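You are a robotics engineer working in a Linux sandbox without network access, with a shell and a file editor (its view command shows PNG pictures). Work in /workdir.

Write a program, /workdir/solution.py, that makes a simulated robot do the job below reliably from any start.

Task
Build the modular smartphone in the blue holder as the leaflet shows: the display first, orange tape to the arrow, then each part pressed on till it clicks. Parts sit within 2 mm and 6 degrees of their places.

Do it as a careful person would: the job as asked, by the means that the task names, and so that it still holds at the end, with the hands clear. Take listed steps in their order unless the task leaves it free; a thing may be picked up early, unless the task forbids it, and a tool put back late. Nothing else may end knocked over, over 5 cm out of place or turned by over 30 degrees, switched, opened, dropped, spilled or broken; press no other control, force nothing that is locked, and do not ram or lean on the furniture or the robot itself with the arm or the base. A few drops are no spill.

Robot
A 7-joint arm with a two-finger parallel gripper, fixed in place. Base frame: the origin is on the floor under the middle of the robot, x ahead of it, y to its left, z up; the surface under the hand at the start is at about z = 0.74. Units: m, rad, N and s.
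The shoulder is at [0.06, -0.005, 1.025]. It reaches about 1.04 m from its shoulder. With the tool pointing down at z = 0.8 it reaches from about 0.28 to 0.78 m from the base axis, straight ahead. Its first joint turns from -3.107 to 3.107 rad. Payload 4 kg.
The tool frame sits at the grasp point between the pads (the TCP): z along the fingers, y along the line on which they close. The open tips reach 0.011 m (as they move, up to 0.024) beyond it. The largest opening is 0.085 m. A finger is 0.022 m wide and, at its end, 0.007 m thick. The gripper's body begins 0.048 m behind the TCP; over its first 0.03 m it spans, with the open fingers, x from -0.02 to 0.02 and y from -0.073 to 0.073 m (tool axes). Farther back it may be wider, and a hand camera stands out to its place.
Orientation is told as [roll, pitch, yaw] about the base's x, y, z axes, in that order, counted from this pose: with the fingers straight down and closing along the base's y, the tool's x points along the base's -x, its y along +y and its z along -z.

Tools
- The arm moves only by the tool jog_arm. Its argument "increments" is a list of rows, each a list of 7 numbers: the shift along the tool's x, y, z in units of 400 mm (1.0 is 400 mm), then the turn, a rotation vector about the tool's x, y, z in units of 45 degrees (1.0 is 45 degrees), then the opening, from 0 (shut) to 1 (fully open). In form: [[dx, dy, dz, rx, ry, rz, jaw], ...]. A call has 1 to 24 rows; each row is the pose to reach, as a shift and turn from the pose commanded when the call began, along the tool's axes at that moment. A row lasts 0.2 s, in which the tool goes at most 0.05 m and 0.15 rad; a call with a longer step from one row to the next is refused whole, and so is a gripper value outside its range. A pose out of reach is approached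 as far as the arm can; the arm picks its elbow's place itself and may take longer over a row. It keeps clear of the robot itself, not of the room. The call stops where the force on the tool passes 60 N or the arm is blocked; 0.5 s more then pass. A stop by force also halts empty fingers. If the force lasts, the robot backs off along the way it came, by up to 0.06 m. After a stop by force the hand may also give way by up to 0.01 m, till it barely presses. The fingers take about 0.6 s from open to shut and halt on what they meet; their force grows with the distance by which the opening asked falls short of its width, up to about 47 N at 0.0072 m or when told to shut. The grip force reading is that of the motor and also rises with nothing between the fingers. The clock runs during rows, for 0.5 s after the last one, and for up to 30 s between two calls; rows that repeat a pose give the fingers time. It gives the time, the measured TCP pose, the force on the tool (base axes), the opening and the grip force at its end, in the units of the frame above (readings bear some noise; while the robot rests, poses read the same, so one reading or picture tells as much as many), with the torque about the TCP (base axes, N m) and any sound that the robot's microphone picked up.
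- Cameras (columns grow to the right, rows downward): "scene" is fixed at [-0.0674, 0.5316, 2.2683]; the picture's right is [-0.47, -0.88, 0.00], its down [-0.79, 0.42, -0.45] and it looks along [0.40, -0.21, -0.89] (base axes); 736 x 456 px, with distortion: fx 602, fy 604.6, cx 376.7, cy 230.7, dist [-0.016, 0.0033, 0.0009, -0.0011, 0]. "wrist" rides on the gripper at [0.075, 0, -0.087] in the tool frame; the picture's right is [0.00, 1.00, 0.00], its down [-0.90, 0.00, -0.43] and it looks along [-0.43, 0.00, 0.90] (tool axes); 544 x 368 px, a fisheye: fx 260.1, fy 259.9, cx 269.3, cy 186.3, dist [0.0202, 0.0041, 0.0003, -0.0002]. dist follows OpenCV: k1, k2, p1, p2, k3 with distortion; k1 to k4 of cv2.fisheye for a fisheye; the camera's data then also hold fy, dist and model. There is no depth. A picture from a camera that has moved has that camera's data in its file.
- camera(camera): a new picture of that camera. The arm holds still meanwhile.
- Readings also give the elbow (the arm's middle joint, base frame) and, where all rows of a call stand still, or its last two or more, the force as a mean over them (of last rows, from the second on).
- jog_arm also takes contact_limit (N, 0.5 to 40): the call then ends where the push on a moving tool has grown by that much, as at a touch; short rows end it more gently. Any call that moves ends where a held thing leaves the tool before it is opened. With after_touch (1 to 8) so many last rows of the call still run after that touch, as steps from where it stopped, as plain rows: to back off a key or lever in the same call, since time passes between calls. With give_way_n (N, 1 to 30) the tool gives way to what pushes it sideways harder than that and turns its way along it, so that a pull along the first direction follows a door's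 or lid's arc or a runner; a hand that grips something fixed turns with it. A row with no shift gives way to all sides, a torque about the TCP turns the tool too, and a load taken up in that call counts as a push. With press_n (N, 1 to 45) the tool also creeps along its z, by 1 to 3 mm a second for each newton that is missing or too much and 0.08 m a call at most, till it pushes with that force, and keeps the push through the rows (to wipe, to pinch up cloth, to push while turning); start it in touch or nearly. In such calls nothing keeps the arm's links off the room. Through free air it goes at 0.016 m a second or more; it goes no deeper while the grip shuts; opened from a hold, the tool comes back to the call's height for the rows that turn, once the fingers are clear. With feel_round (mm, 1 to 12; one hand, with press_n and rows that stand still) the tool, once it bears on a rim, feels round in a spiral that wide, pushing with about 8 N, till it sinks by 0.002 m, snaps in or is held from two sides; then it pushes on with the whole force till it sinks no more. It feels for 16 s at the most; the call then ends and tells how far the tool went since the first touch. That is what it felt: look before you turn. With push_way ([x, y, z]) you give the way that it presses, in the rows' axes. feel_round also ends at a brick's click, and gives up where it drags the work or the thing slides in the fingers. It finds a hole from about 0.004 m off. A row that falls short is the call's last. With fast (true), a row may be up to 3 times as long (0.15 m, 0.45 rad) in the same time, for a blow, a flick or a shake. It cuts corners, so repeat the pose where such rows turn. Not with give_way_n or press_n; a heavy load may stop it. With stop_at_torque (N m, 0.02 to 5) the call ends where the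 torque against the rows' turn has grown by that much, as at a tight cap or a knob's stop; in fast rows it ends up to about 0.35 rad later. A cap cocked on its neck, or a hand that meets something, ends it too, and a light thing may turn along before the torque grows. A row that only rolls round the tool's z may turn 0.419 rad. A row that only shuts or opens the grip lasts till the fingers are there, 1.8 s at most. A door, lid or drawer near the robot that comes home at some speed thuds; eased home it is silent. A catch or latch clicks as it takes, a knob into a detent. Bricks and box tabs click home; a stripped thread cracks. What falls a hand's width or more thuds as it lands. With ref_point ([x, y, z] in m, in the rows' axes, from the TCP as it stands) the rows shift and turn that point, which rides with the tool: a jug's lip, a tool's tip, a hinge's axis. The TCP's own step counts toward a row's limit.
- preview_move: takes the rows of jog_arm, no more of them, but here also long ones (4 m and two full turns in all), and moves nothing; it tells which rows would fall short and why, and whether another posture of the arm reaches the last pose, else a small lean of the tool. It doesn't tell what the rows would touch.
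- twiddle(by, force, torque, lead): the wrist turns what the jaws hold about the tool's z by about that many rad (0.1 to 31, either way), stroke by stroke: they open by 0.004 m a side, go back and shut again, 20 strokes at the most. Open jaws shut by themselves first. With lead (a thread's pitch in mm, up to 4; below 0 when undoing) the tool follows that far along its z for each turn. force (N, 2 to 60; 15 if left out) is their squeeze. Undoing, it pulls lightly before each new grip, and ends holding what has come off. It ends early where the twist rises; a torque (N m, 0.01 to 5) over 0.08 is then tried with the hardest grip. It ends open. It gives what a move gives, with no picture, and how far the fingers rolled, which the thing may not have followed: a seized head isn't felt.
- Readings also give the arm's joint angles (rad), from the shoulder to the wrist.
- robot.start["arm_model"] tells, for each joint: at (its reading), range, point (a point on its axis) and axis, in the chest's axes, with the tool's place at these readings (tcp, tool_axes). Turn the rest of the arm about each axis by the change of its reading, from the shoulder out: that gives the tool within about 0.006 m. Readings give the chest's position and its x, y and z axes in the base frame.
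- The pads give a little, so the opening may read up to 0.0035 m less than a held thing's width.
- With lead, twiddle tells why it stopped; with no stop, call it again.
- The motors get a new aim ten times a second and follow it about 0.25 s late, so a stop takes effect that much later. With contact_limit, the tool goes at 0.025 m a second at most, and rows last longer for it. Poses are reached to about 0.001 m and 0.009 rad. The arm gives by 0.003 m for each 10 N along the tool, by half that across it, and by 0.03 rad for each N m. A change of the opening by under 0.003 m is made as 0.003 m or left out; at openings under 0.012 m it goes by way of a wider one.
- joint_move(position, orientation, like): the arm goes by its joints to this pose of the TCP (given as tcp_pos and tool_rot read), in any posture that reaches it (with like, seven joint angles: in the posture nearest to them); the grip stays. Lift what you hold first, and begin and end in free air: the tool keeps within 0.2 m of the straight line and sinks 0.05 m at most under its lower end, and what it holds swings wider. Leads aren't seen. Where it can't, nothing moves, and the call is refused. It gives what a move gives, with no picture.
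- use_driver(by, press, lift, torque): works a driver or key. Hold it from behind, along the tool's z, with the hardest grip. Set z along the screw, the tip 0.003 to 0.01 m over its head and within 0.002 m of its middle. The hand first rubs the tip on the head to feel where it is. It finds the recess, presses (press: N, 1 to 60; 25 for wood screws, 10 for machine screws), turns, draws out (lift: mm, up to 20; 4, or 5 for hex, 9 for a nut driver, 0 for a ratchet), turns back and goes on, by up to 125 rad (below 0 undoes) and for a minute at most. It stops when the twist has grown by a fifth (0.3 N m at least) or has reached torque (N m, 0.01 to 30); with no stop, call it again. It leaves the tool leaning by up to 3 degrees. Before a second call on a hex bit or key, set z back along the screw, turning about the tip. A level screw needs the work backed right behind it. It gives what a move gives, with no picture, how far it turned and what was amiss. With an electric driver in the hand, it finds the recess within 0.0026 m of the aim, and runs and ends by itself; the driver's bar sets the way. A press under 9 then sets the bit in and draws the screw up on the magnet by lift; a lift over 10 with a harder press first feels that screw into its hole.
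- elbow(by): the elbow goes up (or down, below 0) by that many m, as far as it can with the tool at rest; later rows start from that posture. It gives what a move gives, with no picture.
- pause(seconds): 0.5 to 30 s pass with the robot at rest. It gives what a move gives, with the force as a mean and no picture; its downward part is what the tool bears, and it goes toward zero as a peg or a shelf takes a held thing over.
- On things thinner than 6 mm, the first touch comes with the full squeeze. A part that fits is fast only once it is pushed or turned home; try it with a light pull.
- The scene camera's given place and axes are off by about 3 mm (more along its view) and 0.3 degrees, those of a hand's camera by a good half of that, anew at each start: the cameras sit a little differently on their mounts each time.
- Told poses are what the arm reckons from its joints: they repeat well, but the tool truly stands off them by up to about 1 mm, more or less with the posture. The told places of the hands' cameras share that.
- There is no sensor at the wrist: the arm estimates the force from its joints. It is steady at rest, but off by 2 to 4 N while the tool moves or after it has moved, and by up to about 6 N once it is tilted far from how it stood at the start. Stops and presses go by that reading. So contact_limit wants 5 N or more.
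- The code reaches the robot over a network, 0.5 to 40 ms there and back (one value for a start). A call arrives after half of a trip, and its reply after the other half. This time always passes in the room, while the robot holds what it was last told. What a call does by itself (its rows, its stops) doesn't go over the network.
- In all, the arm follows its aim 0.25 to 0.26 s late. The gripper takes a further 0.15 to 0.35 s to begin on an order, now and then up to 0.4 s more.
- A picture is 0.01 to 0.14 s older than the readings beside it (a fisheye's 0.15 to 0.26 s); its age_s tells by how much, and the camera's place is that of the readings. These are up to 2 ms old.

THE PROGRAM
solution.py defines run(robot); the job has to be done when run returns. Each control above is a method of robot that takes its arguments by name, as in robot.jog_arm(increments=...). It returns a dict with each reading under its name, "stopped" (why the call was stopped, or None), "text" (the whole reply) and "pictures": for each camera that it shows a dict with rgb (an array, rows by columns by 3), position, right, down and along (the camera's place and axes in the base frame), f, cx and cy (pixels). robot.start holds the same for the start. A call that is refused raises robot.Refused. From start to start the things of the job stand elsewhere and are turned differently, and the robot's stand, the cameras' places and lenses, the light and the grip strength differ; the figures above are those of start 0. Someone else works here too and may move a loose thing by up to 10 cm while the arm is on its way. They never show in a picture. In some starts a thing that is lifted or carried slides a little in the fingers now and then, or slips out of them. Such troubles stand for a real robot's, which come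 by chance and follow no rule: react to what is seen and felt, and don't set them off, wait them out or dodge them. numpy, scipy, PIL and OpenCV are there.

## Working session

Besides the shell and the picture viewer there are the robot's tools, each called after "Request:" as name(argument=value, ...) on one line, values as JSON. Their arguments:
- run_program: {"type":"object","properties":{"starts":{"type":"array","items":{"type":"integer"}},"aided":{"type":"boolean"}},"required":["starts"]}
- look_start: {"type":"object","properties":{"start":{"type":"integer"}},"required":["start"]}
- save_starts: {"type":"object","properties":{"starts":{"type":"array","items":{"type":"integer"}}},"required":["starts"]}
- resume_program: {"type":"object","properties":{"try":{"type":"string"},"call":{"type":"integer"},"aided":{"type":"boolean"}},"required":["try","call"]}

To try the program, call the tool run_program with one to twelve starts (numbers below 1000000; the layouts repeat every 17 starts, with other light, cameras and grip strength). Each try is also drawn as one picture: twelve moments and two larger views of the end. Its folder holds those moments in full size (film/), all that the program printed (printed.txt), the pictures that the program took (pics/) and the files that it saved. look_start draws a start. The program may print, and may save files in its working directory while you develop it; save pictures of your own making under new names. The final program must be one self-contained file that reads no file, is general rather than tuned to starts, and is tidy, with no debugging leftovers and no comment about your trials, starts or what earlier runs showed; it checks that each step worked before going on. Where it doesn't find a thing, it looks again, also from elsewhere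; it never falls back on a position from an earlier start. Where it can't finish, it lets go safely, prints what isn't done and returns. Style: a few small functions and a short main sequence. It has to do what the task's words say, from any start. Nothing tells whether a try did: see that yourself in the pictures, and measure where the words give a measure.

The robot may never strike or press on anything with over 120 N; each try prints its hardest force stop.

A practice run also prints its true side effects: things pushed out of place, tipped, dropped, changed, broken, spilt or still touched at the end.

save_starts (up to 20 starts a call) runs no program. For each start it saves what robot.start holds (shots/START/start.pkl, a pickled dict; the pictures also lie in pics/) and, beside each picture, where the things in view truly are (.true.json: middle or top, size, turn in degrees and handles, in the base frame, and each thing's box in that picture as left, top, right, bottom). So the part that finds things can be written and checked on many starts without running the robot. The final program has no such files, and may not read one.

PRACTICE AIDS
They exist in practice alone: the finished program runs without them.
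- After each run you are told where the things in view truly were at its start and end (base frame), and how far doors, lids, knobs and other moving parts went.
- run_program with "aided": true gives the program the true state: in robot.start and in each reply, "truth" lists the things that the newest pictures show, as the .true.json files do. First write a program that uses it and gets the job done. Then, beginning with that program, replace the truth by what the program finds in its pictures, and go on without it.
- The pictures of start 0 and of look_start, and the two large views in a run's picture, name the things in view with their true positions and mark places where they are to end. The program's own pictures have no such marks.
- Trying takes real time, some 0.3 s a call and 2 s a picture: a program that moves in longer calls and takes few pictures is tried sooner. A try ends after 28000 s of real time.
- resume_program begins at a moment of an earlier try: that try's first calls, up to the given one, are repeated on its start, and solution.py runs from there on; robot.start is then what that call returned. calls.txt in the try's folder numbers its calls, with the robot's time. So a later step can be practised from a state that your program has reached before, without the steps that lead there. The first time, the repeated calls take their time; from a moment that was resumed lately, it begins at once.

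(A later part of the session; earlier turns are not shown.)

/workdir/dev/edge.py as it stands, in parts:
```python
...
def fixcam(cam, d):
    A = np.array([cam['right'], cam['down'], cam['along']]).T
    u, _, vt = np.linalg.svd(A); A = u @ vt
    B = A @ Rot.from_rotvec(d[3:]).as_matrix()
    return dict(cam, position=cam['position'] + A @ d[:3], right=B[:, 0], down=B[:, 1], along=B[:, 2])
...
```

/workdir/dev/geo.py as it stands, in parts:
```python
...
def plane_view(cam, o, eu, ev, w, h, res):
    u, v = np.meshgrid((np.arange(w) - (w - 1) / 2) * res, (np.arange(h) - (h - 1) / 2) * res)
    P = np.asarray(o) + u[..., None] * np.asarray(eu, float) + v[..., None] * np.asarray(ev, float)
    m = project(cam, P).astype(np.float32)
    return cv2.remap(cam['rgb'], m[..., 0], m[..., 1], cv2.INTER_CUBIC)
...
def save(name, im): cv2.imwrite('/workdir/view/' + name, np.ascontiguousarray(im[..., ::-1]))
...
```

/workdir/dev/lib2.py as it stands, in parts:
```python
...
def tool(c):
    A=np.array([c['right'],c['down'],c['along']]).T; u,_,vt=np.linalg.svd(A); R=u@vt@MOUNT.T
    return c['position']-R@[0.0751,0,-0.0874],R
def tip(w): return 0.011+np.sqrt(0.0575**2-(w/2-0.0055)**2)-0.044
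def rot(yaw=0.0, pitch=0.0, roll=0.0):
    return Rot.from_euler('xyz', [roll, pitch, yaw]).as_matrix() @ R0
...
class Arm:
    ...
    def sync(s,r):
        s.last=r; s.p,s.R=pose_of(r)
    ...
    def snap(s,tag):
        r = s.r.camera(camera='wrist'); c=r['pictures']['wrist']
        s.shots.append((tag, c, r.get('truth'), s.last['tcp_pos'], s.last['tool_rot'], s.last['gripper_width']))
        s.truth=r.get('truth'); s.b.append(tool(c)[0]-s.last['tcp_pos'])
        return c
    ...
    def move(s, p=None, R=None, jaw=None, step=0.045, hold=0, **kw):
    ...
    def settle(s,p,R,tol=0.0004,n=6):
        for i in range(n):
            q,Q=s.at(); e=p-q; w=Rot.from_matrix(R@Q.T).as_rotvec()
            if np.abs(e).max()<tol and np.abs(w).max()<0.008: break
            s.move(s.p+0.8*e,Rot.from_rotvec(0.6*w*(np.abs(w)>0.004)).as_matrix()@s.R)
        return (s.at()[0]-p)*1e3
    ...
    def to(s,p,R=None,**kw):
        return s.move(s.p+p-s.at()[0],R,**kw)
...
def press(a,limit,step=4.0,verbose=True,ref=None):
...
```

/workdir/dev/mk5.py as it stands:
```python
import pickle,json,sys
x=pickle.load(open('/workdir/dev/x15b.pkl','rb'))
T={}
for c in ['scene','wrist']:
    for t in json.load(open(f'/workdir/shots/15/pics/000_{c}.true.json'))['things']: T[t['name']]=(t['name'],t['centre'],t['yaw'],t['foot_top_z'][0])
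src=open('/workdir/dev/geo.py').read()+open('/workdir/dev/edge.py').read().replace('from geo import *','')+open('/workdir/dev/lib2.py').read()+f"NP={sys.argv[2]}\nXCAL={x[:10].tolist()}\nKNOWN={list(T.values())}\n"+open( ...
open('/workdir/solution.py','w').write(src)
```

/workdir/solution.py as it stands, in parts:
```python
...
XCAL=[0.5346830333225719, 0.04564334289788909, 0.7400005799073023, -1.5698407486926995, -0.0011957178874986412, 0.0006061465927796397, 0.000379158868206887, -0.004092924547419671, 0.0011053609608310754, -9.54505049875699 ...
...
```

```bash
cd /workdir; head -42 runs/014_start15/printed.txt | cut -c1-620; python3 -c "
import pickle,cv2,numpy as np
S=pickle.load(open('runs/014_start15/shots.pkl','rb'))
print([s[0] for s in S])
pick=[s for s in S if s[0].startswith(('drop','placed','gripped camera','held camera','aim teal','aim charg'))][:12]
print([s[0] for s in pick])
ims=[cv2.resize(s[1]['rgb'][40:300,140:400],None,fx=1.6,fy=1.6,interpolation=cv2.INTER_CUBIC) for s in pick]
ims+=[ims[0]*0]*(12-len(ims))
im=np.vstack([np.hstack(ims[i:i+4]) for i in (0,4,8)])
cv2.imwrite('view/a.png',im[...,::-1])
"
```

```text
zoom camera fit-truth [-0.95  1.3   0.   -4.07] 0.05
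    gripped err [0.29 0.17 1.  ] 0.012 25.4
   TEXT ['stopped in row 11: the held thing left the tool; the commanded pose is now the measured one']
    TRUTH 22.0 180 [0.74, 0.745] uv 103.6 -10.7
wide camera fit-truth [0.03 0.81 0.   7.76] 0.29
    gripped err [-0.11  0.27  0.12] 0.012 28.6
   TEXT ['heard: snap']
     [0.1 -0.3 2.7][-1 0 0] [0.2 -0.3 1.1][0 -1 2] [0.4 -0.3 1. ][-1 -1 5] [0.3 -0.4 0.8][0 0 8] [0.5 -0.4 0.7][-1 0 12] [-0.2 -0.2 -0.3][-1 -1 14] SNAP
    TRUTH -90.0 0 [0.763, 0.768] uv 56.6 17.3
    TRUTH -90.0 0 [0.763, 0.768] uv 56.6 17.3
slim battery fit-truth [-0.12  0.79  0.    2.93] 0.16
    gripped err [-0.17 -0.56 -0.02] 0.042 20.0
   TEXT ['heard: snap']
     [-0.1 0.2 2.7][0 0 1] [0.1 0.3 0.6][0 1 1] [0.2 0.2 0.5][0 1 4] [0. 0.2 0.4][0 1 8] [0.  0.2 -1. ][2 2 10] SNAP
    TRUTH -90.0 0 [0.761, 0.767] uv -9.4 0.3
    TRUTH -90.0 0 [0.761, 0.767] uv -9.4 0.3
charging coil fit-truth [-0.23  0.99  0.    3.88] 0.29
    gripped err [-0.09  0.07 -0.35] 0.0456 20.5
     [-0.2 0.3 3.8][1 0 2] [-0.2 0.3 3.8][-1 0 5] [-0.2 0.6 1.4][1 2 7] [0. 0.7 1.3][0 3 10] [0.1 0.7 1.3][0 2 14] [0.2 0.7 1.2][-1 2 17] [-0.1 0.6 0.9][-1 3 19] [-0.2 0.5 -0.7][0 2 20] [-0.3 0.5 -2.6][0 3 19] [0.  0.4 -3.1][-1 3 22] [0.  0.4 -3.4][-1 3 23] [0.2 0.4 -3.5][0 2 27] [0.5 0.4 -3.5][-3 2 36] [0.6 0.3 -4. ][-2 2 34] [0.6 0.3 -4. ][-3 2 37] [0.5 0.3 -4. ][-2 2 42] [0.5 0.3 -4.1][-2 3 44]
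    TRUTH -90.0 0 [0.766, 0.77] uv -11.4 0.3
    TRUTH -90.0 0 [0.765, 0.77] uv -11.4 0.3
   TEXT ['heard: snap']
     [0.4 0.3 1.6][0 1 -1] [0.8 0.4 1.3][-1 0 3] [0.5 0.5 1.3][0 1 5] [0.6 0.4 1.1][0 1 8] [0.6 0.1 0.8][0 0 11] [0.6 0.1 0.7][0 1 15] [0.8 -0.  0.6][0 1 18] [0.7 0.7 -0.4][0 1 20] SNAP
    TRUTH -90.0 0 [0.764, 0.769] uv -12.4 0.3
teal back shell fit-truth [-0.79  0.48  0.    3.24] 0.27
    gripped err [ 0.25  0.5  -0.09] 0.06 20.6
     [-0.5 -0.  3.7][0 0 0] [-0.3 -0.2 1.3][-1 0 0] [0.2 -0.1 1. ][-1 0 3] [0.2 -0.1 1. ][-1 0 7] [0.3 0.1 1. ][-1 0 10] [0.2 -0.1 1. ][0 1 13] [0.1 -0.1 0.8][0 0 16] [0. -0.3 0.2][0 1 17] [-0.1 -0.3 -1.3][0 1 18] [-0.4 -0.6 -4.7][0 1 17] [-0.5 -0.4 -5.5][-1 1 20] [-0.4 -0.4 -5.6][-2 1 23] [-0.5 -0.4 -5.9][-1 0 26] [-0.1 -0.4 -12.7][2 2 16] [-0.1 -0.5 -15.6][0 3 14] [-0.1 -0.6 -16.1][0 3 19] [-0.1 -0.6 -16.1][-2 3 24] [-0.1 -0.6 -16.1][0 3 27] [-0.1 -0.6 -16.1][-2 3 31] [-0.1 -0.6 -16.1][-2 4 32] [-0.1 -0.6 -16.1][-2 2 36] [-0.1 -0.6 -16.1][-3 3 39] [-0.1 -0.6 -16.1][-2 2 43]
    TRUTH -90.0 0 [0.763, 0.773] uv 0.6 0.3
    TRUTH -90.0 0 [0.762, 0.773] uv 0.6 0.3
   TEXT ['heard: snap']
     [0.2 -0.2 1.7][0 0 0] [0.7 -0.2 0.4][0 0 2] [0.9 -0.2 0.3][-1 0 5] [0.7 -0.3 0.2][0 0 8] [0.8 -0.4 0.1][0 0 11] [0.8 -0.3 -0. ][0 0 15] [0.8 -0.3 -0.1][0 0 18] [0.8 -0.2 -0.5][-1 0 22] [0.8 -0.1 -0.5][0 0 26] [0.8 -0.1 -0.6][-1 1 29] [0.9 -0.2 -0.7][0 0 33] [0.9 -0.1 -0.8][-1 0 34] [0.6 0.1 -1.3][-1 1 38] SNAP
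    TRUTH -90.0 0 [0.761, 0.772] uv 0.6 0.3
camera bezel fit-truth [-0.26  0.66  0.   -0.54] 0.11
    gripped err [0.21 0.   0.29] 0.0144 0.6
     [0.2 -0.  3.6][0 0 0] [0. 0.4 1.5][0 0 0] [-0.1 0.2 -0.8][1 0 1] [0.4 -0. -1.4][0 -1 4] [0.4 -0. -1.5][0 -1 6] [0.6 0.1 -1.7][0 -1 8] [0.7 0.1 -1.8][-1 -1 13] [0.6 -0. -1.9][0 -1 16] [0.7 -0.1 -1.9][-1 -1 20] [0.8 -0.2 -2. ][-1 -1 23] [0.8 -0.4 -2. ][-1 -1 26] [0.7 -0.4 -2.1][-1 -2 30] [0.7 -0.5 -2.2][-2 -2 33] [0.8 -0.6 -2.2][-2 -2 38] [1. -0.6 -2.3][-3 -2 40] [0.9 -2.8 -3.5][-3 -4 42]
   TEXT ['stopped in row 2: the held thing left the tool; the commanded pose is now the measured one']
    TRUTH -94.0 0 [0.752, 0.756] uv 220.6 17.3
    TRUTH -94.0 0 [0.752, 0.756] uv 220.6 17.3
     [0.1 0.4 2.2][0 2 0] [0.1 0.3 -0. ][0 1 0] [0.3 0.3 -2.4][-1 1 0] [0.8 0.2 -4.2][-1 0 0] [1.1 0.1 -5. ][0 0 2] [1.2 -0. -5. ][-2 0 6] [1.2 -0.1 -5.1][1 0 9] [1.2 -0.1 -5.2][0 0 12] [1.1 -0. -5.2][0 -1 16] [1.1 -0.2 -5.3][-2 -1 21] [1. -0.5 -5.5][-1 0 24] [1. -0.5 -5.5][-2 0 28] [1. -0.4 -5.5][-2 -1 32] [0.9 -0.4 -5.6][-1 -1 34] [0.9 -0.4 -5.6][-2 -1 38] [0.8 -0.4 -5.6][-1 -1 41] [0.9 -0.5 -5.6][-2 -1 44] [0.9 -0.4 -5.7][-2 -2 48] [1. -0.4 -5.7][-2 -1 51]
    TRUTH -94.0 0 [0.752, 0.756] uv 220.6 17.3
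lens ring fit-truth [-1.17 -1.05  0.   -0.  ] 0.02
    gripped err [0.17 0.16 0.32] 0.0136 14.7
['a', 'look zoom camera', 'gripped zoom camera', 'held zoom camera', 'drop', 'look wide camera', 'gripped wide camera', 'held wide camera', 'aim wide camera', 'set wide camera', 'placed wide camera', 'look slim battery', 'gripped slim battery', 'held slim battery', 'aim slim battery', 'set slim battery', 'placed slim battery', 'look charging coil', 'gripped charging coil', 'held charging coil', 'aim charging coil', 'set charging coil', 'placed charging coil', 'pressed charging coil', 'look teal back shell', 'gripped teal back shell', 'held teal back shell', 'aim teal back shell', 'set teal back shell', 'placed teal back shell', 'pressed teal back shell', 'look camera bezel', 'gripped camera bezel', 'held camera bezel', 'aim camera bezel', 'set camera bezel', 'placed camera bezel', 'pressed camera bezel', 'look lens ring', 'gripped lens ring', 'held lens ring', 'aim lens ring', 'set lens ring', 'placed lens ring', 'pressed lens ring', 'look lens ring', 'gripped lens ring', 'held lens ring', 'aim lens ring', 'set lens ring', 'placed lens ring', 'pressed lens ring']
['drop', 'placed wide camera', 'placed slim battery', 'aim charging coil', 'placed charging coil', 'aim teal back shell', 'placed teal back shell', 'gripped camera bezel', 'held camera bezel', 'placed camera bezel', 'placed lens ring', 'placed lens ring']
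```

View /workdir/view/a.png

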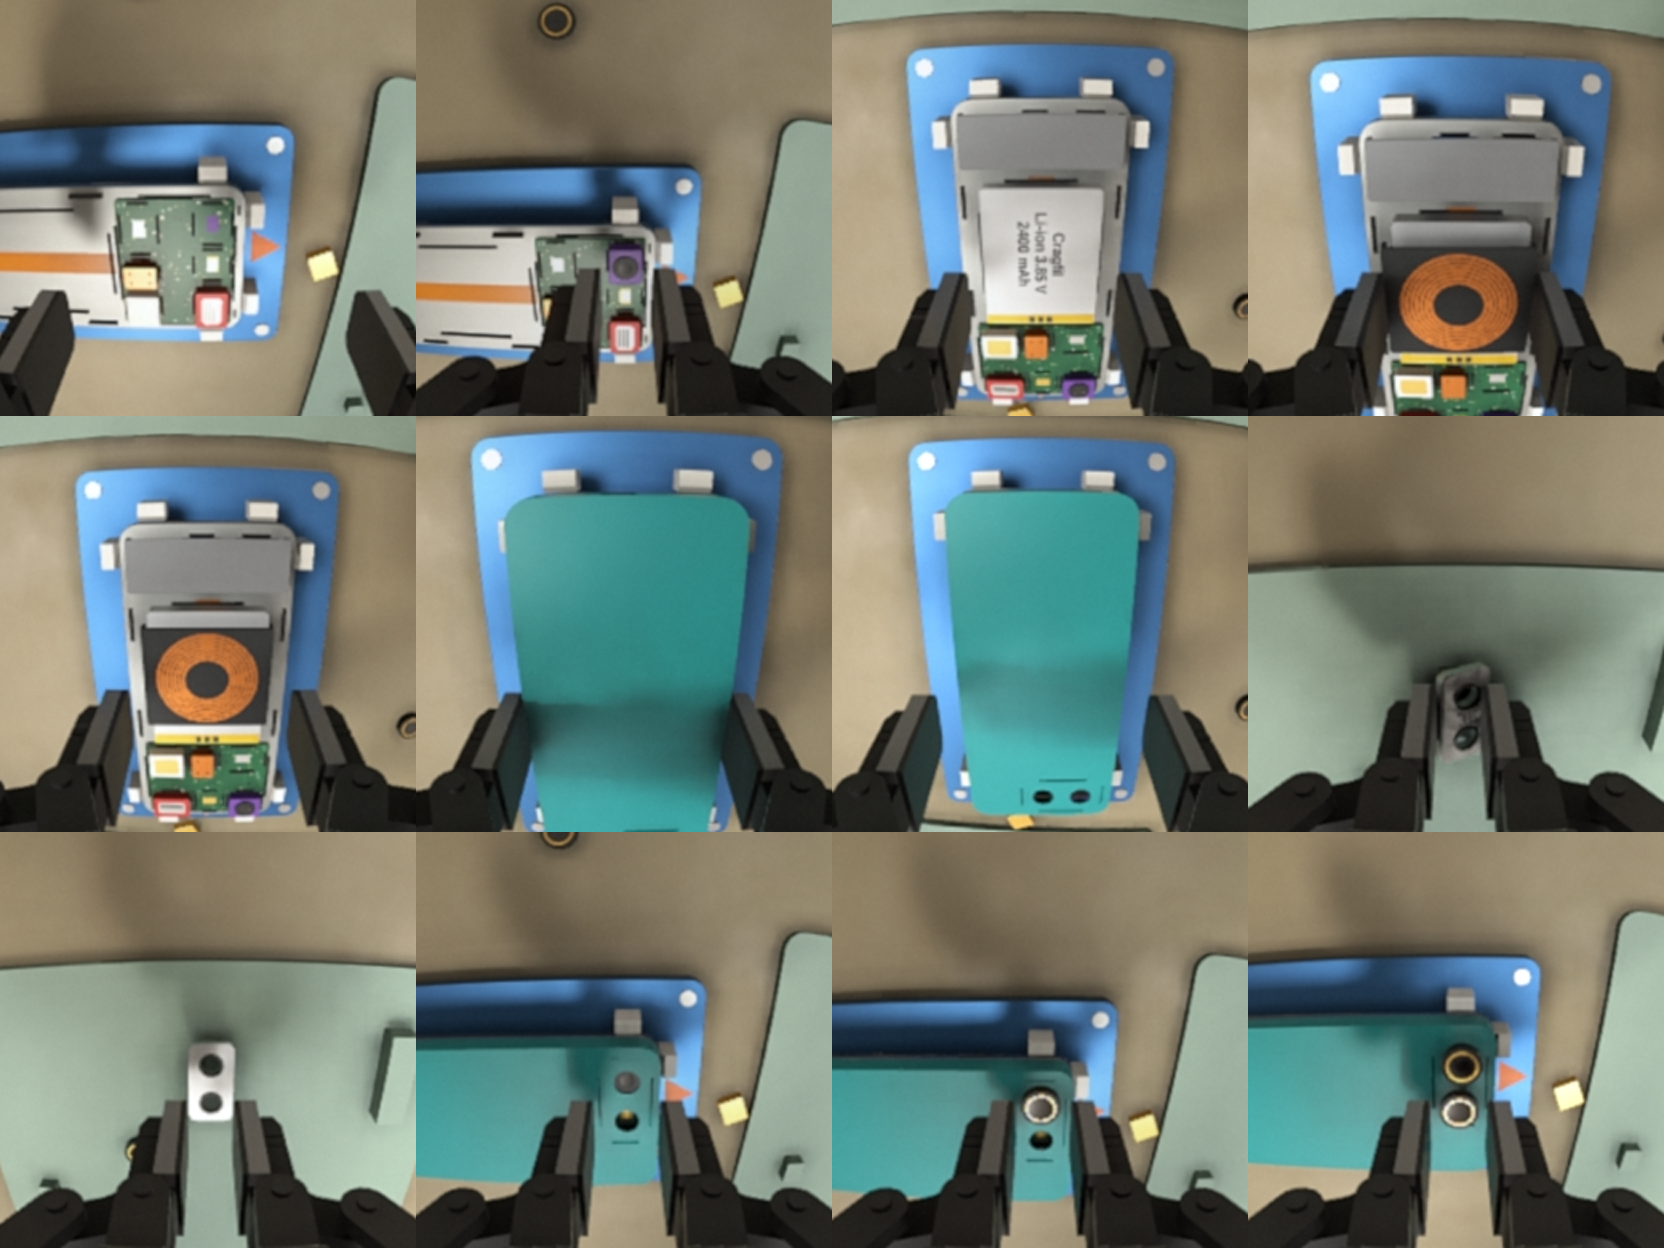

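```bash
cd /workdir; cat > dev/t5.py <<'EOF'
import sys; sys.path.insert(0,'dev')
from edge import *
x=pickle.load(open('dev/x15b.pkl','rb'))
def look(cam,c,size=0.05,n=400):
    cam=fixcam(cam,x[4:10]); d=np.array(c)-cam['position']; d/=np.linalg.norm(d)
    e=np.cross(d,[0,0,1]); e/=np.linalg.norm(e); f=np.cross(d,e)
    return plane_view(cam,c,e,f,n,n,size/n)
S=pickle.load(open('runs/005_start15/shots.pkl','rb'))
A=[s[1] for s in S if s[0]=='side']
S=pickle.load(open('runs/014_start15/shots.pkl','rb')); D={s[0]:s[1] for s in S}
c=[0.552,-0.174,0.754]
ims=[look(A[i],c) for i in (0,1,2,3)]+[look(D[n],c) for n in ('look camera bezel','gripped camera bezel','held camera bezel')]+[look(A[2],[0.516,-0.142,0.747],0.03)]
c=[0.546,-0.252,0.754]
ims+=[look(A[i],c,0.07) for i in (0,1)]+[look(A[i],[0.602,0.18,0.754],0.07) for i in (9,10)]
save('a.png',np.vstack([np.hstack(ims[i:i+4]) for i in (0,4,8)]))
EOF
python3 dev/t5.py
```

```text
(no output)
```

View /workdir/view/a.png

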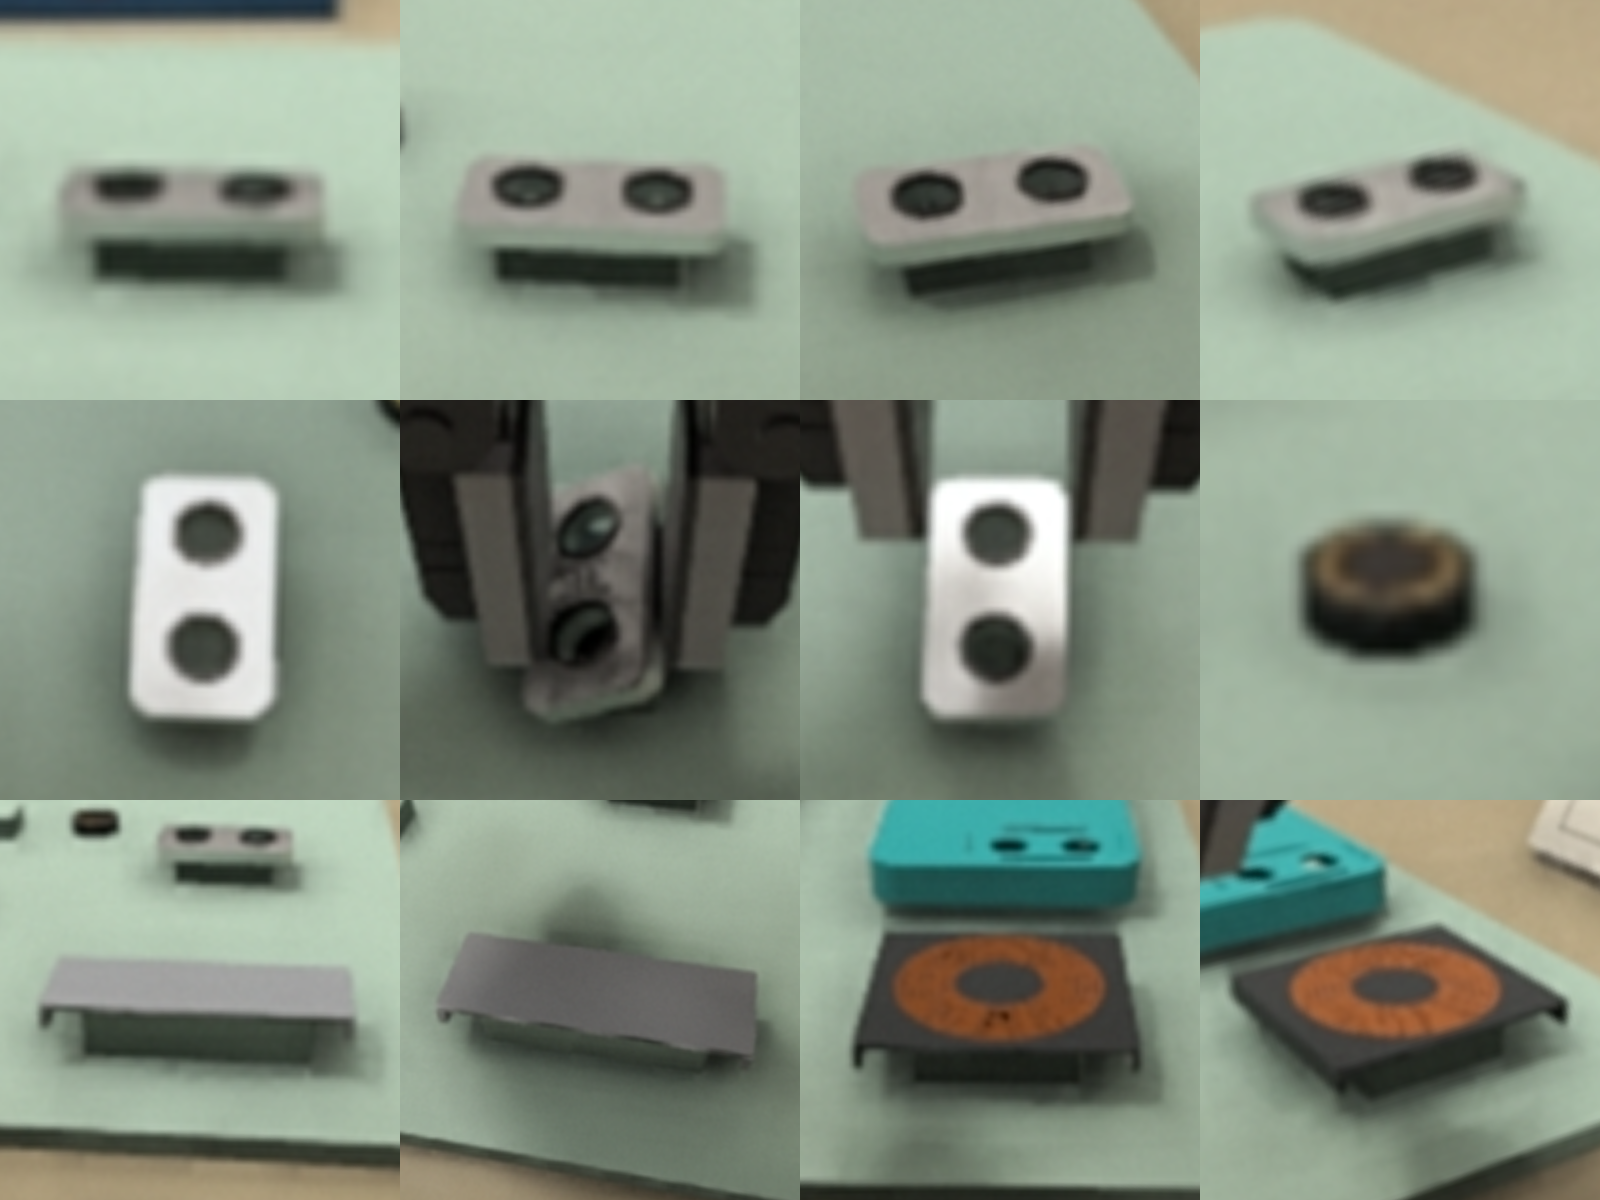

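```bash
cd /workdir; grep camera runs/014_start15/calls.txt | tail -22 | head -3; cat > dev/exp9.py <<'EOF'
def run(robot):
    a = Arm(robot); X=np.array(XCAL); H=X[:4]
    a.sync(robot.pause(seconds=0.5)); a.snap('a')
    pose=np.array([0.5517,-0.1733,0.752,np.radians(-94)]); w=0.017; R=rot(pose[3]-np.pi/2)
    try:
        a.move([pose[0],pose[1],0.81],R,jaw=1); a.snap('look')
        g=np.r_[pose[:2],pose[2]+0.0035+tip(0)-0.0004]
        a.move(g+[0,0,0.008],jaw=0,hold=4); a.settle(g+[0,0,0.003],R); press(a,6,ref=g)
        for low,sq in[(-1,0.008),(0,0.008),(1,0.008),(1,0.003)]:
            g=np.r_[pose[:2],pose[2]+low*1e-3+tip(w)-0.0004]
            a.move(g+[0,0,0.015],R); a.move(jaw=w+0.008,hold=3)
            a.to(g+[0,0,0.001]); e=a.settle(g,R); a.snap('pre')
            a.move(jaw=w-sq,hold=4); gp,gR=tool(a.snap('gripped'))
            print(low,sq,'    gripped err',(gp-g)*1e3,a.last['gripper_width'],a.last['grasp_force'],[(t['centre'],t['tilt'],t['size']) for t in a.truth if 'bezel' in t['name']])
            a.move(jaw=w+0.008,hold=3)
    finally:
        pickle.dump(a.shots, open('shots.pkl', 'wb')); pickle.dump(a.log, open('log.pkl', 'wb'))
EOF
python3 dev/mk5.py exp9 9
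```

```text
534 484.7 s camera
536 488.1 s camera
541 493.6 s camera
```

Request:
resume_program(try="014_start15", call=534, aided=true)

```text
start 15: the program ran to its end; ended at 535 s after 55 calls; force stops 0; side effects: none; picture: runs/015_start15/film.png
truly, at the start (base frame, m): display module middle [0.414, 0.297, 0.753], turned -91.0 degrees; core frame middle [0.509, 0.295, 0.754], turned -91.0 degrees; speaker module middle [0.382, -0.085, 0.755], turned -94.0 degrees; charging port module middle [0.379, -0.137, 0.755], turned -94.0 degrees; vibration motor middle [0.375, -0.188, 0.755], turned -94.0 degrees; module bracket middle [0.546, -0.252, 0.754], turned -94.0 degrees; logic board middle [0.412, 0.183, 0.753], turned -91.0 degrees; processor shield middle [0.372, -0.24, 0.754], turned -94.0 degrees; radio shield middle [0.437, -0.088, 0.754], turned -94.0 degrees; sim holder middle [0.434, -0.14, 0.754], turned -94.0 degrees; wide camera middle [0.43, -0.192, 0.754], turned -94.0 degrees; zoom camera middle [0.427, -0.244, 0.754], turned -94.0 degrees; earpiece module middle [0.492, -0.092, 0.754], turned -94.0 degrees; slim battery middle [0.507, 0.181, 0.755], turned -91.0 degrees; charging coil middle [0.602, 0.18, 0.754], turned -91.0 degrees; teal back shell middle [0.604, 0.294, 0.755], turned -91.0 degrees
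truly, at the end (base frame, m): display module middle [0.535, 0.045, 0.757], turned -90.0 degrees; core frame middle [0.535, 0.045, 0.761], turned -90.0 degrees; logic board middle [0.535, 0.003, 0.763], turned -90.0 degrees; wide camera middle [0.552, -0.01, 0.766], turned -90.0 degrees; zoom camera middle [0.524, -0.058, 0.742], turned 22.0 degrees; teal back shell middle [0.535, 0.045, 0.766], turned -90.0 degrees; camera bezel middle [0.552, -0.172, 0.754], turned -94.0 degrees; lens ring middle [0.638, 0.014, 0.742], turned 115.0 degrees; module parts board middle [0.472, -0.173, 0.748], turned -95.0 degrees; spares board middle [0.51, -0.425, 0.749], turned -90.0 degrees; phone leaflet middle [0.789, 0.045, 0.873], turned -90.0 degrees; cracked display middle [0.41, -0.485, 0.754], turned -90.0 degrees; new display middle [0.555, -0.61, 0.764], turned -90.0 degrees; yellow front cover middle [0.535, -0.61, 0.768], turned -90.0 degrees; display retainer middle [0.535, -0.61, 0.765], turned -90.0 degrees; handset body middle [0.535, -0.61, 0.762], turned -90.0 degrees
     [0.1 -0.  0.9][1 1 0] [0.3 -0.1 0.9][0 1 3] [0.2 -0.1 0.8][2 1 6] [0.2 -0.1 0.8][1 1 9]
-1 0.008     gripped err [0.05 0.44 0.54] 0.0168 70.7 [([0.551, -0.174, 0.754], 0, [0.017, 0.033, 0.004])]
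0 0.008     gripped err [1.22 0.18 4.01] 0.0092 0.3 [([0.552, -0.171, 0.754], 7, [0.017, 0.033, 0.004])]
1 0.008     gripped err [-0.81 -0.27  0.31] 0.0084 0.4 [([0.552, -0.172, 0.754], 69, [0.017, 0.033, 0.004])]
1 0.003     gripped err [-0.15 -0.62  0.19] 0.0136 0.1 [([0.552, -0.172, 0.754], 68, [0.017, 0.033, 0.004])]
```

```bash
cd /workdir; python3 -c "
import pickle,cv2,numpy as np
S=pickle.load(open('runs/015_start15/shots.pkl','rb'))
pick=S[2:10]
ims=[cv2.resize(s[1]['rgb'][170:270,220:320],None,fx=4,fy=4,interpolation=cv2.INTER_CUBIC) for s in pick]
im=np.vstack([np.hstack(ims[i:i+4]) for i in (0,4)])
cv2.imwrite('view/a.png',im[...,::-1])
L=pickle.load(open('runs/015_start15/log.pkl','rb'))
for l in L[12:34]: print(l[0].round(4),round(l[2]*85,1),[l[3][k] for k in ('time_s','tcp_pos','tool_rot','wrist_force','gripper_width','grasp_force')])
"
```

```text
[ 0.5517 -0.1733  0.79  ] 0 [499.5, [0.5512, -0.1733, 0.7904], [0.0, -0.003, 3.075], [0.1, 2.8, 0.5], 0.0, 56.6]
[ 0.5517 -0.1733  0.79  ] 25.0 [501.2, [0.5517, -0.1736, 0.7904], [0.0, -0.003, 3.075], [-0.8, 3.6, 0.3], 0.0248, 0.1]
[ 0.5521 -0.1736  0.7756] 25.0 [502.0, [0.5523, -0.1735, 0.7752], [-0.002, -0.003, 3.075], [-2.4, 3.5, 1.5], 0.0248, 0.0]
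[ 0.5521 -0.1736  0.7756] 9.0 [504.2, [0.5522, -0.1735, 0.7753], [-0.002, -0.003, 3.075], [-2.1, 3.7, 1.3], 0.0168, 70.7]
[ 0.5521 -0.1736  0.7756] 25.0 [505.8, [0.5522, -0.1735, 0.7753], [-0.002, -0.003, 3.075], [-2.3, 3.5, 1.4], 0.0256, 0.0]
[ 0.5517 -0.1733  0.791 ] 25.0 [506.5, [0.551, -0.1735, 0.7914], [0.0, -0.003, 3.075], [-1.3, 1.6, 1.6], 0.0256, 0.1]
[ 0.5517 -0.1733  0.791 ] 25.0 [507.8, [0.5513, -0.1734, 0.7914], [-0.002, -0.003, 3.075], [-0.8, 1.7, 1.7], 0.0256, 0.1]
[ 0.5525 -0.1738  0.7765] 25.0 [508.6, [0.5525, -0.174, 0.7761], [-0.002, -0.005, 3.075], [-2.8, 2.5, 1.3], 0.0256, 0.0]
[ 0.5525 -0.1738  0.7765] 9.0 [510.6, [0.5533, -0.1739, 0.7802], [-0.002, -0.002, 3.075], [-1.7, 2.6, 6.1], 0.0092, 0.3]
[ 0.5525 -0.1738  0.7765] 25.0 [512.6, [0.5531, -0.1737, 0.7804], [-0.002, -0.005, 3.075], [-1.5, 2.2, 1.6], 0.0252, 0.0]
[ 0.5517 -0.1733  0.792 ] 25.0 [513.3, [0.5518, -0.1735, 0.7918], [-0.002, -0.005, 3.075], [-0.5, 3.3, 0.8], 0.0252, 0.0]
[ 0.5517 -0.1733  0.792 ] 25.0 [514.6, [0.5514, -0.1737, 0.7923], [-0.002, -0.005, 3.075], [-0.6, 2.7, 1.1], 0.0252, 0.2]
[ 0.5524 -0.1736  0.7777] 25.0 [515.4, [0.5527, -0.1737, 0.7778], [-0.002, -0.005, 3.075], [-0.6, 2.7, 3.3], 0.0252, 0.1]
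[ 0.5519 -0.1738  0.777 ] 25.0 [516.1, [0.5524, -0.1736, 0.7777], [-0.002, -0.005, 3.075], [-0.5, 2.7, 2.8], 0.0252, 0.0]
[ 0.5517 -0.1741  0.7764] 25.0 [516.9, [0.5516, -0.1743, 0.7771], [0.004, 0.002, 3.075], [-0.1, 1.8, 4.2], 0.0252, 0.1]
[ 0.5521 -0.1739  0.7763] 25.0 [517.6, [0.5522, -0.1735, 0.777], [-0.003, 0.007, 3.075], [-0.8, 2.0, 3.4], 0.0252, 0.0]
[ 0.552  -0.1743  0.7763] 25.0 [518.4, [0.5516, -0.1743, 0.7759], [-0.002, -0.005, 3.075], [0.3, 1.9, 4.1], 0.0252, 0.0]
[ 0.5524 -0.174   0.7772] 25.0 [519.1, [0.5532, -0.1737, 0.7773], [-0.004, 0.007, 3.075], [-0.2, 1.6, 3.7], 0.0252, 0.0]
[ 0.5515 -0.1743  0.7769] 25.0 [519.8, [0.5511, -0.1744, 0.777], [-0.002, -0.005, 3.075], [0.0, 2.1, 3.2], 0.0252, 0.1]
[ 0.5515 -0.1743  0.7769] 9.0 [521.8, [0.5512, -0.1742, 0.7771], [-0.004, -0.005, 3.075], [0.2, 3.2, 3.2], 0.0084, 0.4]
[ 0.5515 -0.1743  0.7769] 25.0 [523.6, [0.5512, -0.1742, 0.7771], [-0.004, -0.005, 3.075], [0.1, 2.5, 2.8], 0.0244, 0.0]
[ 0.5517 -0.1733  0.792 ] 25.0 [524.3, [0.5522, -0.1734, 0.7924], [-0.002, -0.005, 3.075], [-1.8, 1.5, -0.2], 0.0244, 0.1]
```

View /workdir/view/a.png

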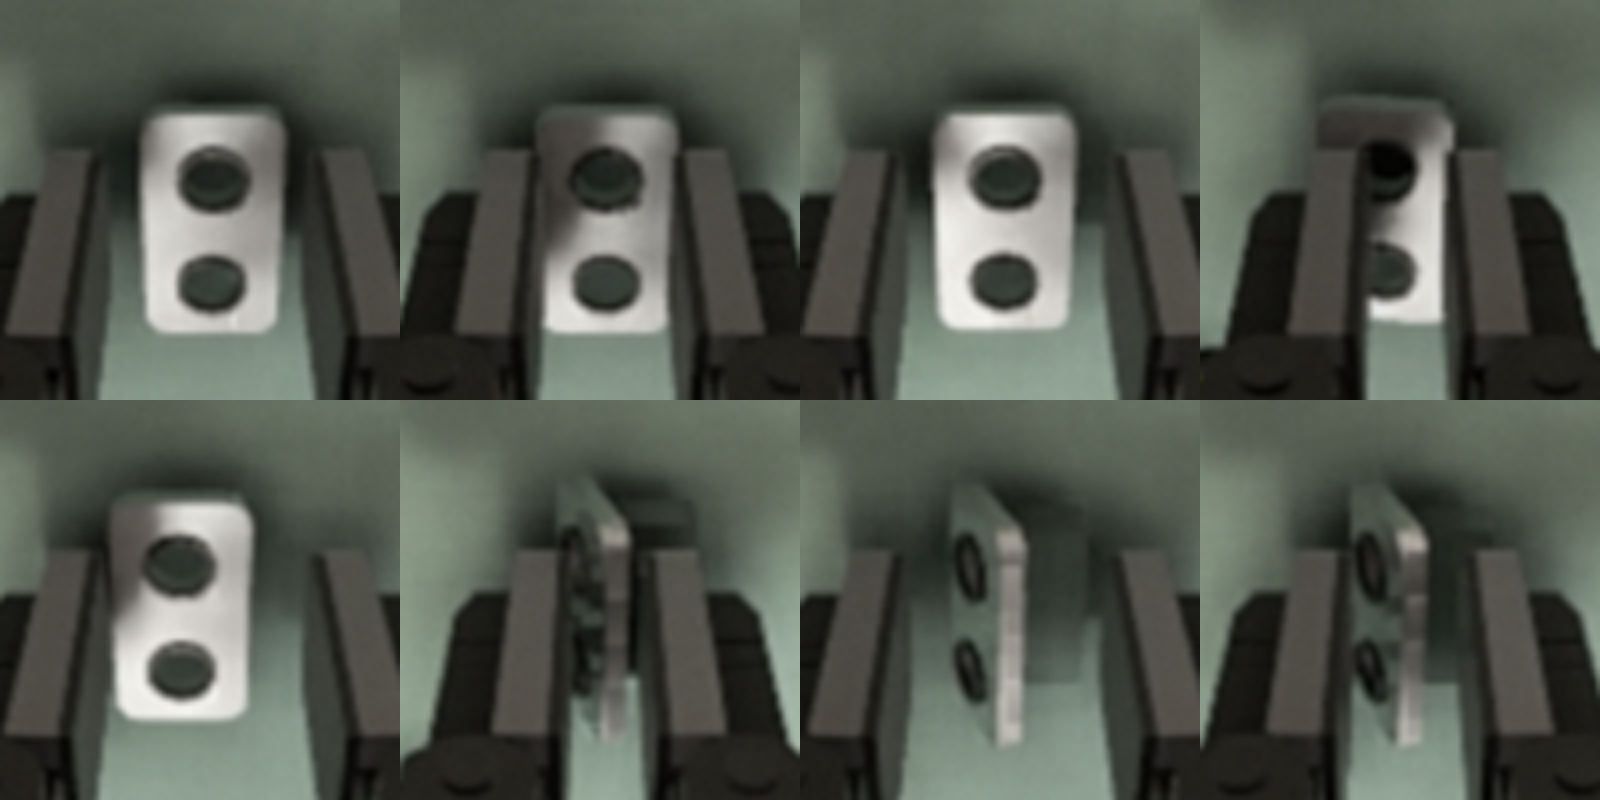

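```bash
cd /workdir; python3 -c "
import pickle,json,numpy as np
s=pickle.load(open('shots/0/start.pkl','rb'))
print(s.keys()); print(s['arm_model'])
for n in range(17):
    s=pickle.load(open(f'shots/{n}/start.pkl','rb')); T={}
    for c in ['scene','wrist']:
        for t in json.load(open(f'shots/{n}/pics/000_{c}.true.json'))['things']: T.setdefault(t['name'],[]).append(t)
    print(n,s['tcp_pos'],s['tool_rot'],s['chest position'],{k[:6]:[tuple(x['centre']) for x in T[k]][:1 if 'ring' not in k else 2] for k in ('teal back shell','module bracket','lens ring','phone leaflet') if k in T})
"
```

```text
dict_keys(['stopped', 'text', 'time_s', 'tcp_pos', 'tool_rot', 'wrist_force', 'ft_torque', 'gripper_width', 'grasp_force', 'joint angles', 'elbow', 'chest position', 'chest axes', 'pictures', 'arm_model'])
{'at': [0.02705, 0.52796, 0.69551, 1.46119, -0.3447, 1.27601, -2.44014], 'range': [[-3.05433, 3.05433], [-2.19911, 2.19911], [-3.05433, 3.05433], [0.03491, 2.53073], [-3.05433, 3.05433], [-2.04204, 2.04204], [-3.05433, 3.05433]], 'point': [[0.06, 0.0, -0.1284], [0.0601, -0.0054, 0.0], [0.1663, -0.0089, 0.1817], [0.2756, -0.001, 0.3614], [0.4314, -0.1247, 0.2989], [0.509, -0.1899, 0.2682], [0.5093, -0.1898, 0.1007]], 'axis': [[0.0, 0.0, 1.0], [-0.0271, 0.9996, 0.0], [-0.5036, -0.0137, -0.8639], [0.5324, 0.7825, -0.3228], [-0.7314, 0.6173, 0.29], [0.6451, 0.7641, 0.0007], [-0.0009, -0.0002, 1.0]], 'slides': [False, False, False, False, False, False, False], 'tcp': [0.5094, -0.1897, -0.0413], 'tool_axes': [[-1.0, -0.0003, -0.0009], [-0.0003, 1.0, 0.0002], [0.0009, 0.0002, -1.0]]}
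0 [0.5093, -0.1899, 0.9836] [0.0, -0.002, 0.0] [0.0, -0.0001, 1.0249] {'teal b': [(0.726, 0.437, 0.755)], 'module': [(0.776, -0.072, 0.754)]}
1 [0.3348, 0.316, 1.0429] [0.0, -0.002, -0.002] [-0.0, -0.0, 1.0249] {'teal b': [(0.658, 0.384, 0.755)], 'module': [(0.653, -0.125, 0.754)]}
2 [0.4855, 0.0388, 1.0756] [0.0, 0.0, 0.0] [0.0001, -0.0, 1.0248] {'teal b': [(0.747, 0.3, 0.755)], 'module': [(0.701, -0.263, 0.754)]}
3 [0.4486, 0.0998, 1.0676] [0.0, 0.0, 0.0] [0.0001, -0.0002, 1.0248] {'teal b': [(0.664, 0.346, 0.755)], 'module': [(0.657, -0.21, 0.754)]}
4 [0.5373, 0.0821, 1.0004] [0.0, 0.0, 0.0] [0.0001, 0.0001, 1.025] {'teal b': [(0.698, 0.389, 0.755)], 'module': [(0.721, -0.158, 0.754)]}
5 [0.5172, 0.1664, 0.9939] [0.0, 0.002, 0.0] [0.0001, 0.0, 1.0247] {'teal b': [(0.702, 0.291, 0.755)], 'module': [(0.666, -0.245, 0.754)]}
6 [0.2845, 0.3277, 1.0195] [0.002, -0.002, 0.002] [-0.0, -0.0001, 1.0247] {'teal b': [(0.724, 0.492, 0.755)], 'module': [(0.719, -0.041, 0.754)], 'lens r': [(0.519, 0.23, 0.742), (0.519, 0.23, 0.742)]}
7 [0.4248, 0.1764, 1.0796] [0.0, 0.0, 0.0] [0.0001, 0.0, 1.0248] {'teal b': [(0.668, 0.389, 0.755)], 'module': [(0.662, -0.161, 0.754)]}
8 [0.4813, -0.2538, 1.034] [0.0, -0.002, 0.0] [0.0, 0.0003, 1.025] {'teal b': [(0.675, 0.343, 0.755)], 'module': [(0.652, -0.19, 0.754)]}
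9 [0.43, 0.3112, 0.996] [0.0, 0.0, 0.0] [0.0001, 0.0, 1.0249] {'teal b': [(0.725, 0.333, 0.755)], 'module': [(0.732, -0.175, 0.754)]}
10 [0.4475, -0.1064, 1.0461] [0.0, 0.0, 0.0] [-0.0001, -0.0001, 1.0248] {'teal b': [(0.755, 0.397, 0.755)], 'module': [(0.716, -0.123, 0.754)]}
11 [0.4953, 0.1913, 0.991] [0.0, 0.0, 0.0] [-0.0001, 0.0002, 1.0249] {'teal b': [(0.609, 0.442, 0.755)], 'module': [(0.617, -0.105, 0.754)]}
12 [0.2573, 0.3813, 1.0157] [0.0, 0.0, 0.0] [0.0001, -0.0001, 1.0246] {'teal b': [(0.746, 0.447, 0.755)], 'module': [(0.694, -0.107, 0.754)]}
13 [0.4214, -0.3163, 1.0737] [0.0, 0.0, 0.0] [-0.0001, 0.0, 1.0247] {'teal b': [(0.663, 0.332, 0.755)], 'module': [(0.62, -0.185, 0.754)]}
14 [0.4193, -0.2621, 1.0907] [0.0, 0.0, -0.001] [0.0002, -0.0001, 1.0248] {'teal b': [(0.705, 0.447, 0.755)], 'module': [(0.657, -0.111, 0.754)]}
15 [0.3749, -0.2724, 1.0788] [0.0, 0.002, 0.002] [-0.0001, -0.0001, 1.0248] {'teal b': [(0.604, 0.294, 0.755)], 'module': [(0.546, -0.252, 0.754)]}
16 [0.4598, -0.0019, 1.0222] [0.0, -0.002, 0.0] [0.0, -0.0, 1.0249] {'teal b': [(0.655, 0.447, 0.755)], 'module': [(0.659, -0.074, 0.754)]}
```

```bash
cd /workdir; mkdir -p src data; cat > src/hand.py <<'EOF'
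import numpy as np
import cv2
from scipy.optimize import least_squares
from scipy.spatial.transform import Rotation as Rot

# ---------------------------------------------------------------- geometry

OPEN = 0.085
UP = np.array([0.0, 0.0, 1.0])
TOOL_DOWN = np.diag([-1.0, 1.0, -1.0])
SHOULDER = np.array([0.06, -0.005, 1.025])
WRIST_BEHIND_TCP, WRIST_REACH = 0.3095, 0.705
CAMERA_AT = np.array([0.0751, 0.0, -0.0874])
CAMERA_AXES = np.array([[0, 1, 0], [-0.90283, 0, -0.43], [-0.43, 0, 0.90283]]).T


def about(axis, angle):
    return Rot.from_euler(axis, angle).as_matrix()


def tool_axes(angles):
    return Rot.from_euler('xyz', angles).as_matrix() @ TOOL_DOWN


def wrap(angle, period=2 * np.pi):
    return (angle + period / 2) % period - period / 2


def azimuth(p):
    return np.arctan2(p[1] - SHOULDER[1], p[0] - SHOULDER[0])


def tip_reach(opening):
    """How far the fingertips stand out beyond the TCP at this opening."""
    return np.sqrt(0.0575 ** 2 - (opening / 2 - 0.0055) ** 2) - 0.033


def in_reach(p, angles):
    return np.linalg.norm(p - WRIST_BEHIND_TCP * tool_axes(angles)[:, 2] - SHOULDER) < WRIST_REACH


class Picture:
    """A picture of the hand camera with the poses of camera and tool."""

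    def __init__(self, data, mount):
        self.data = data
        self.told = Rot.from_matrix(np.array([data['right'], data['down'], data['along']]).T).as_matrix()
        self.tool = self.told @ CAMERA_AXES.T
        self.tcp = data['position'] - self.tool @ CAMERA_AT
        self.set_mount(mount)

    def set_mount(self, mount):
        self.eye = self.data['position'] + self.told @ mount[:3]
        self.axes = self.told @ Rot.from_rotvec(mount[3:]).as_matrix()

    def project(self, points):
        d, k = self.data, self.data['dist']
        x, y, z = np.moveaxis((points - self.eye) @ self.axes, -1, 0)
        r = np.hypot(x, y) + 1e-12
        t = np.arctan2(r, z)
        t2 = t * t
        s = t * (1 + t2 * (k[0] + t2 * (k[1] + t2 * (k[2] + t2 * k[3])))) / r
        return np.stack([d['cx'] + d['f'] * x * s, d['cy'] + d['fy'] * y * s], -1)


# ---------------------------------------------------------------- the arm

class Hand:
    """Moves the tool by base-frame poses and keeps its latest readings."""

    def __init__(self, robot):
        self.robot = robot
        self.reply = robot.start
        self.opening = OPEN
        self.yaw = np.pi
        self.mount = np.zeros(6)
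        self.offsets = []

    @property
    def position(self):
        return np.array(self.reply['tcp_pos']) + (np.mean(self.offsets, 0) if self.offsets else 0)

    @property
    def angles(self):
        roll, pitch, yaw = self.reply['tool_rot']
        return np.array([roll, pitch, self.yaw + wrap(yaw - self.yaw)])

    @property
    def force(self):
        return np.array(self.reply['wrist_force'])

    def look(self):
        picture = Picture(self.robot.camera(camera='wrist')['pictures']['wrist'], self.mount)
        self.offsets.append(picture.tcp - self.reply['tcp_pos'])
        return picture

    def jog(self, steps, **options):
        """Run (shift, turn) steps, given in base axes from the present pose."""
        axes = tool_axes(self.angles)
        rows = [[*(shift @ axes / 0.4), *(turn @ axes / (np.pi / 4)), self.opening / OPEN] for shift, turn in steps]
        self.reply = self.robot.jog_arm(increments=np.array(rows).tolist(), **options)
        return not self.reply['stopped']

    def set_opening(self, opening):
        self.opening = float(np.clip(opening, 0, OPEN))
        self.jog([(np.zeros(3), np.zeros(3))] * 3)

    def go(self, p, angles=None, step=0.04, **options):
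        """Move in a straight line; False if the move was stopped."""
        goal = self.angles if angles is None else np.array(angles, float)
        if abs(goal[2] - self.yaw) > 0.3:
            goal[2] = azimuth(p) + (goal[2] - azimuth(p)) % (2 * np.pi)
        for _ in range(6):
            shift, start = p - self.position, self.angles
            count = int(max(np.linalg.norm(shift) / step, np.abs(goal - start).sum() / 0.14)) + 1
            shares = np.arange(1, min(count, 24) + 1) / count
            turns = [Rot.from_matrix(tool_axes(start + (goal - start) * s) @ tool_axes(start).T) for s in shares]
            moved = self.jog([(shift * s, turn.as_rotvec()) for s, turn in zip(shares, turns)], **options)
            self.yaw = start[2] + (goal[2] - start[2]) * shares[-1] / 2
            self.yaw = self.angles[2]
            if not moved:
                return False
            if np.linalg.norm(p - self.position) < 0.004 and np.abs(goal - self.angles).max() < 0.03:
                break
        return True
EOF
cat > dev/col1.py <<'EOF'
import pickle
def run(robot):
    h=Hand(robot); out=[]
    h.reply=robot.joint_move(position=[0.5,0.12,1.08],orientation=[0,0.25,np.pi],like=[0.2,0.3,0,1.2,0,1.3,0])
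    def snap(tag):
        r=robot.camera(camera='wrist'); out.append((tag,r['pictures']['wrist'],r.get('truth'),{k:v for k,v in h.reply.items() if k not in('pictures','truth')}))
    snap('over')
    T={t['name']:t for t in out[0][2]}
    b=T['logic board']['centre']; H=np.array([b[0]+0.11,b[1]-0.137,0.74])
    for dx,dy in [(-0.12,-0.22),(0.0,-0.22),(0.0,0),(0.0,0.22),(-0.12,0.22),(-0.12,0)]:
        p=H+[dx,dy,0.19]
        for pitch in np.arange(0.25,0.9,0.05):
            if in_reach(p,[0,pitch,np.pi]): break
        h.go(p,[0,pitch,np.pi]); snap('survey')
    print(h.reply['joint angles'])
    pickle.dump(out,open('shots.pkl','wb'))
EOF
cat src/hand.py dev/col1.py > solution.py
```

```text
(no output)
```

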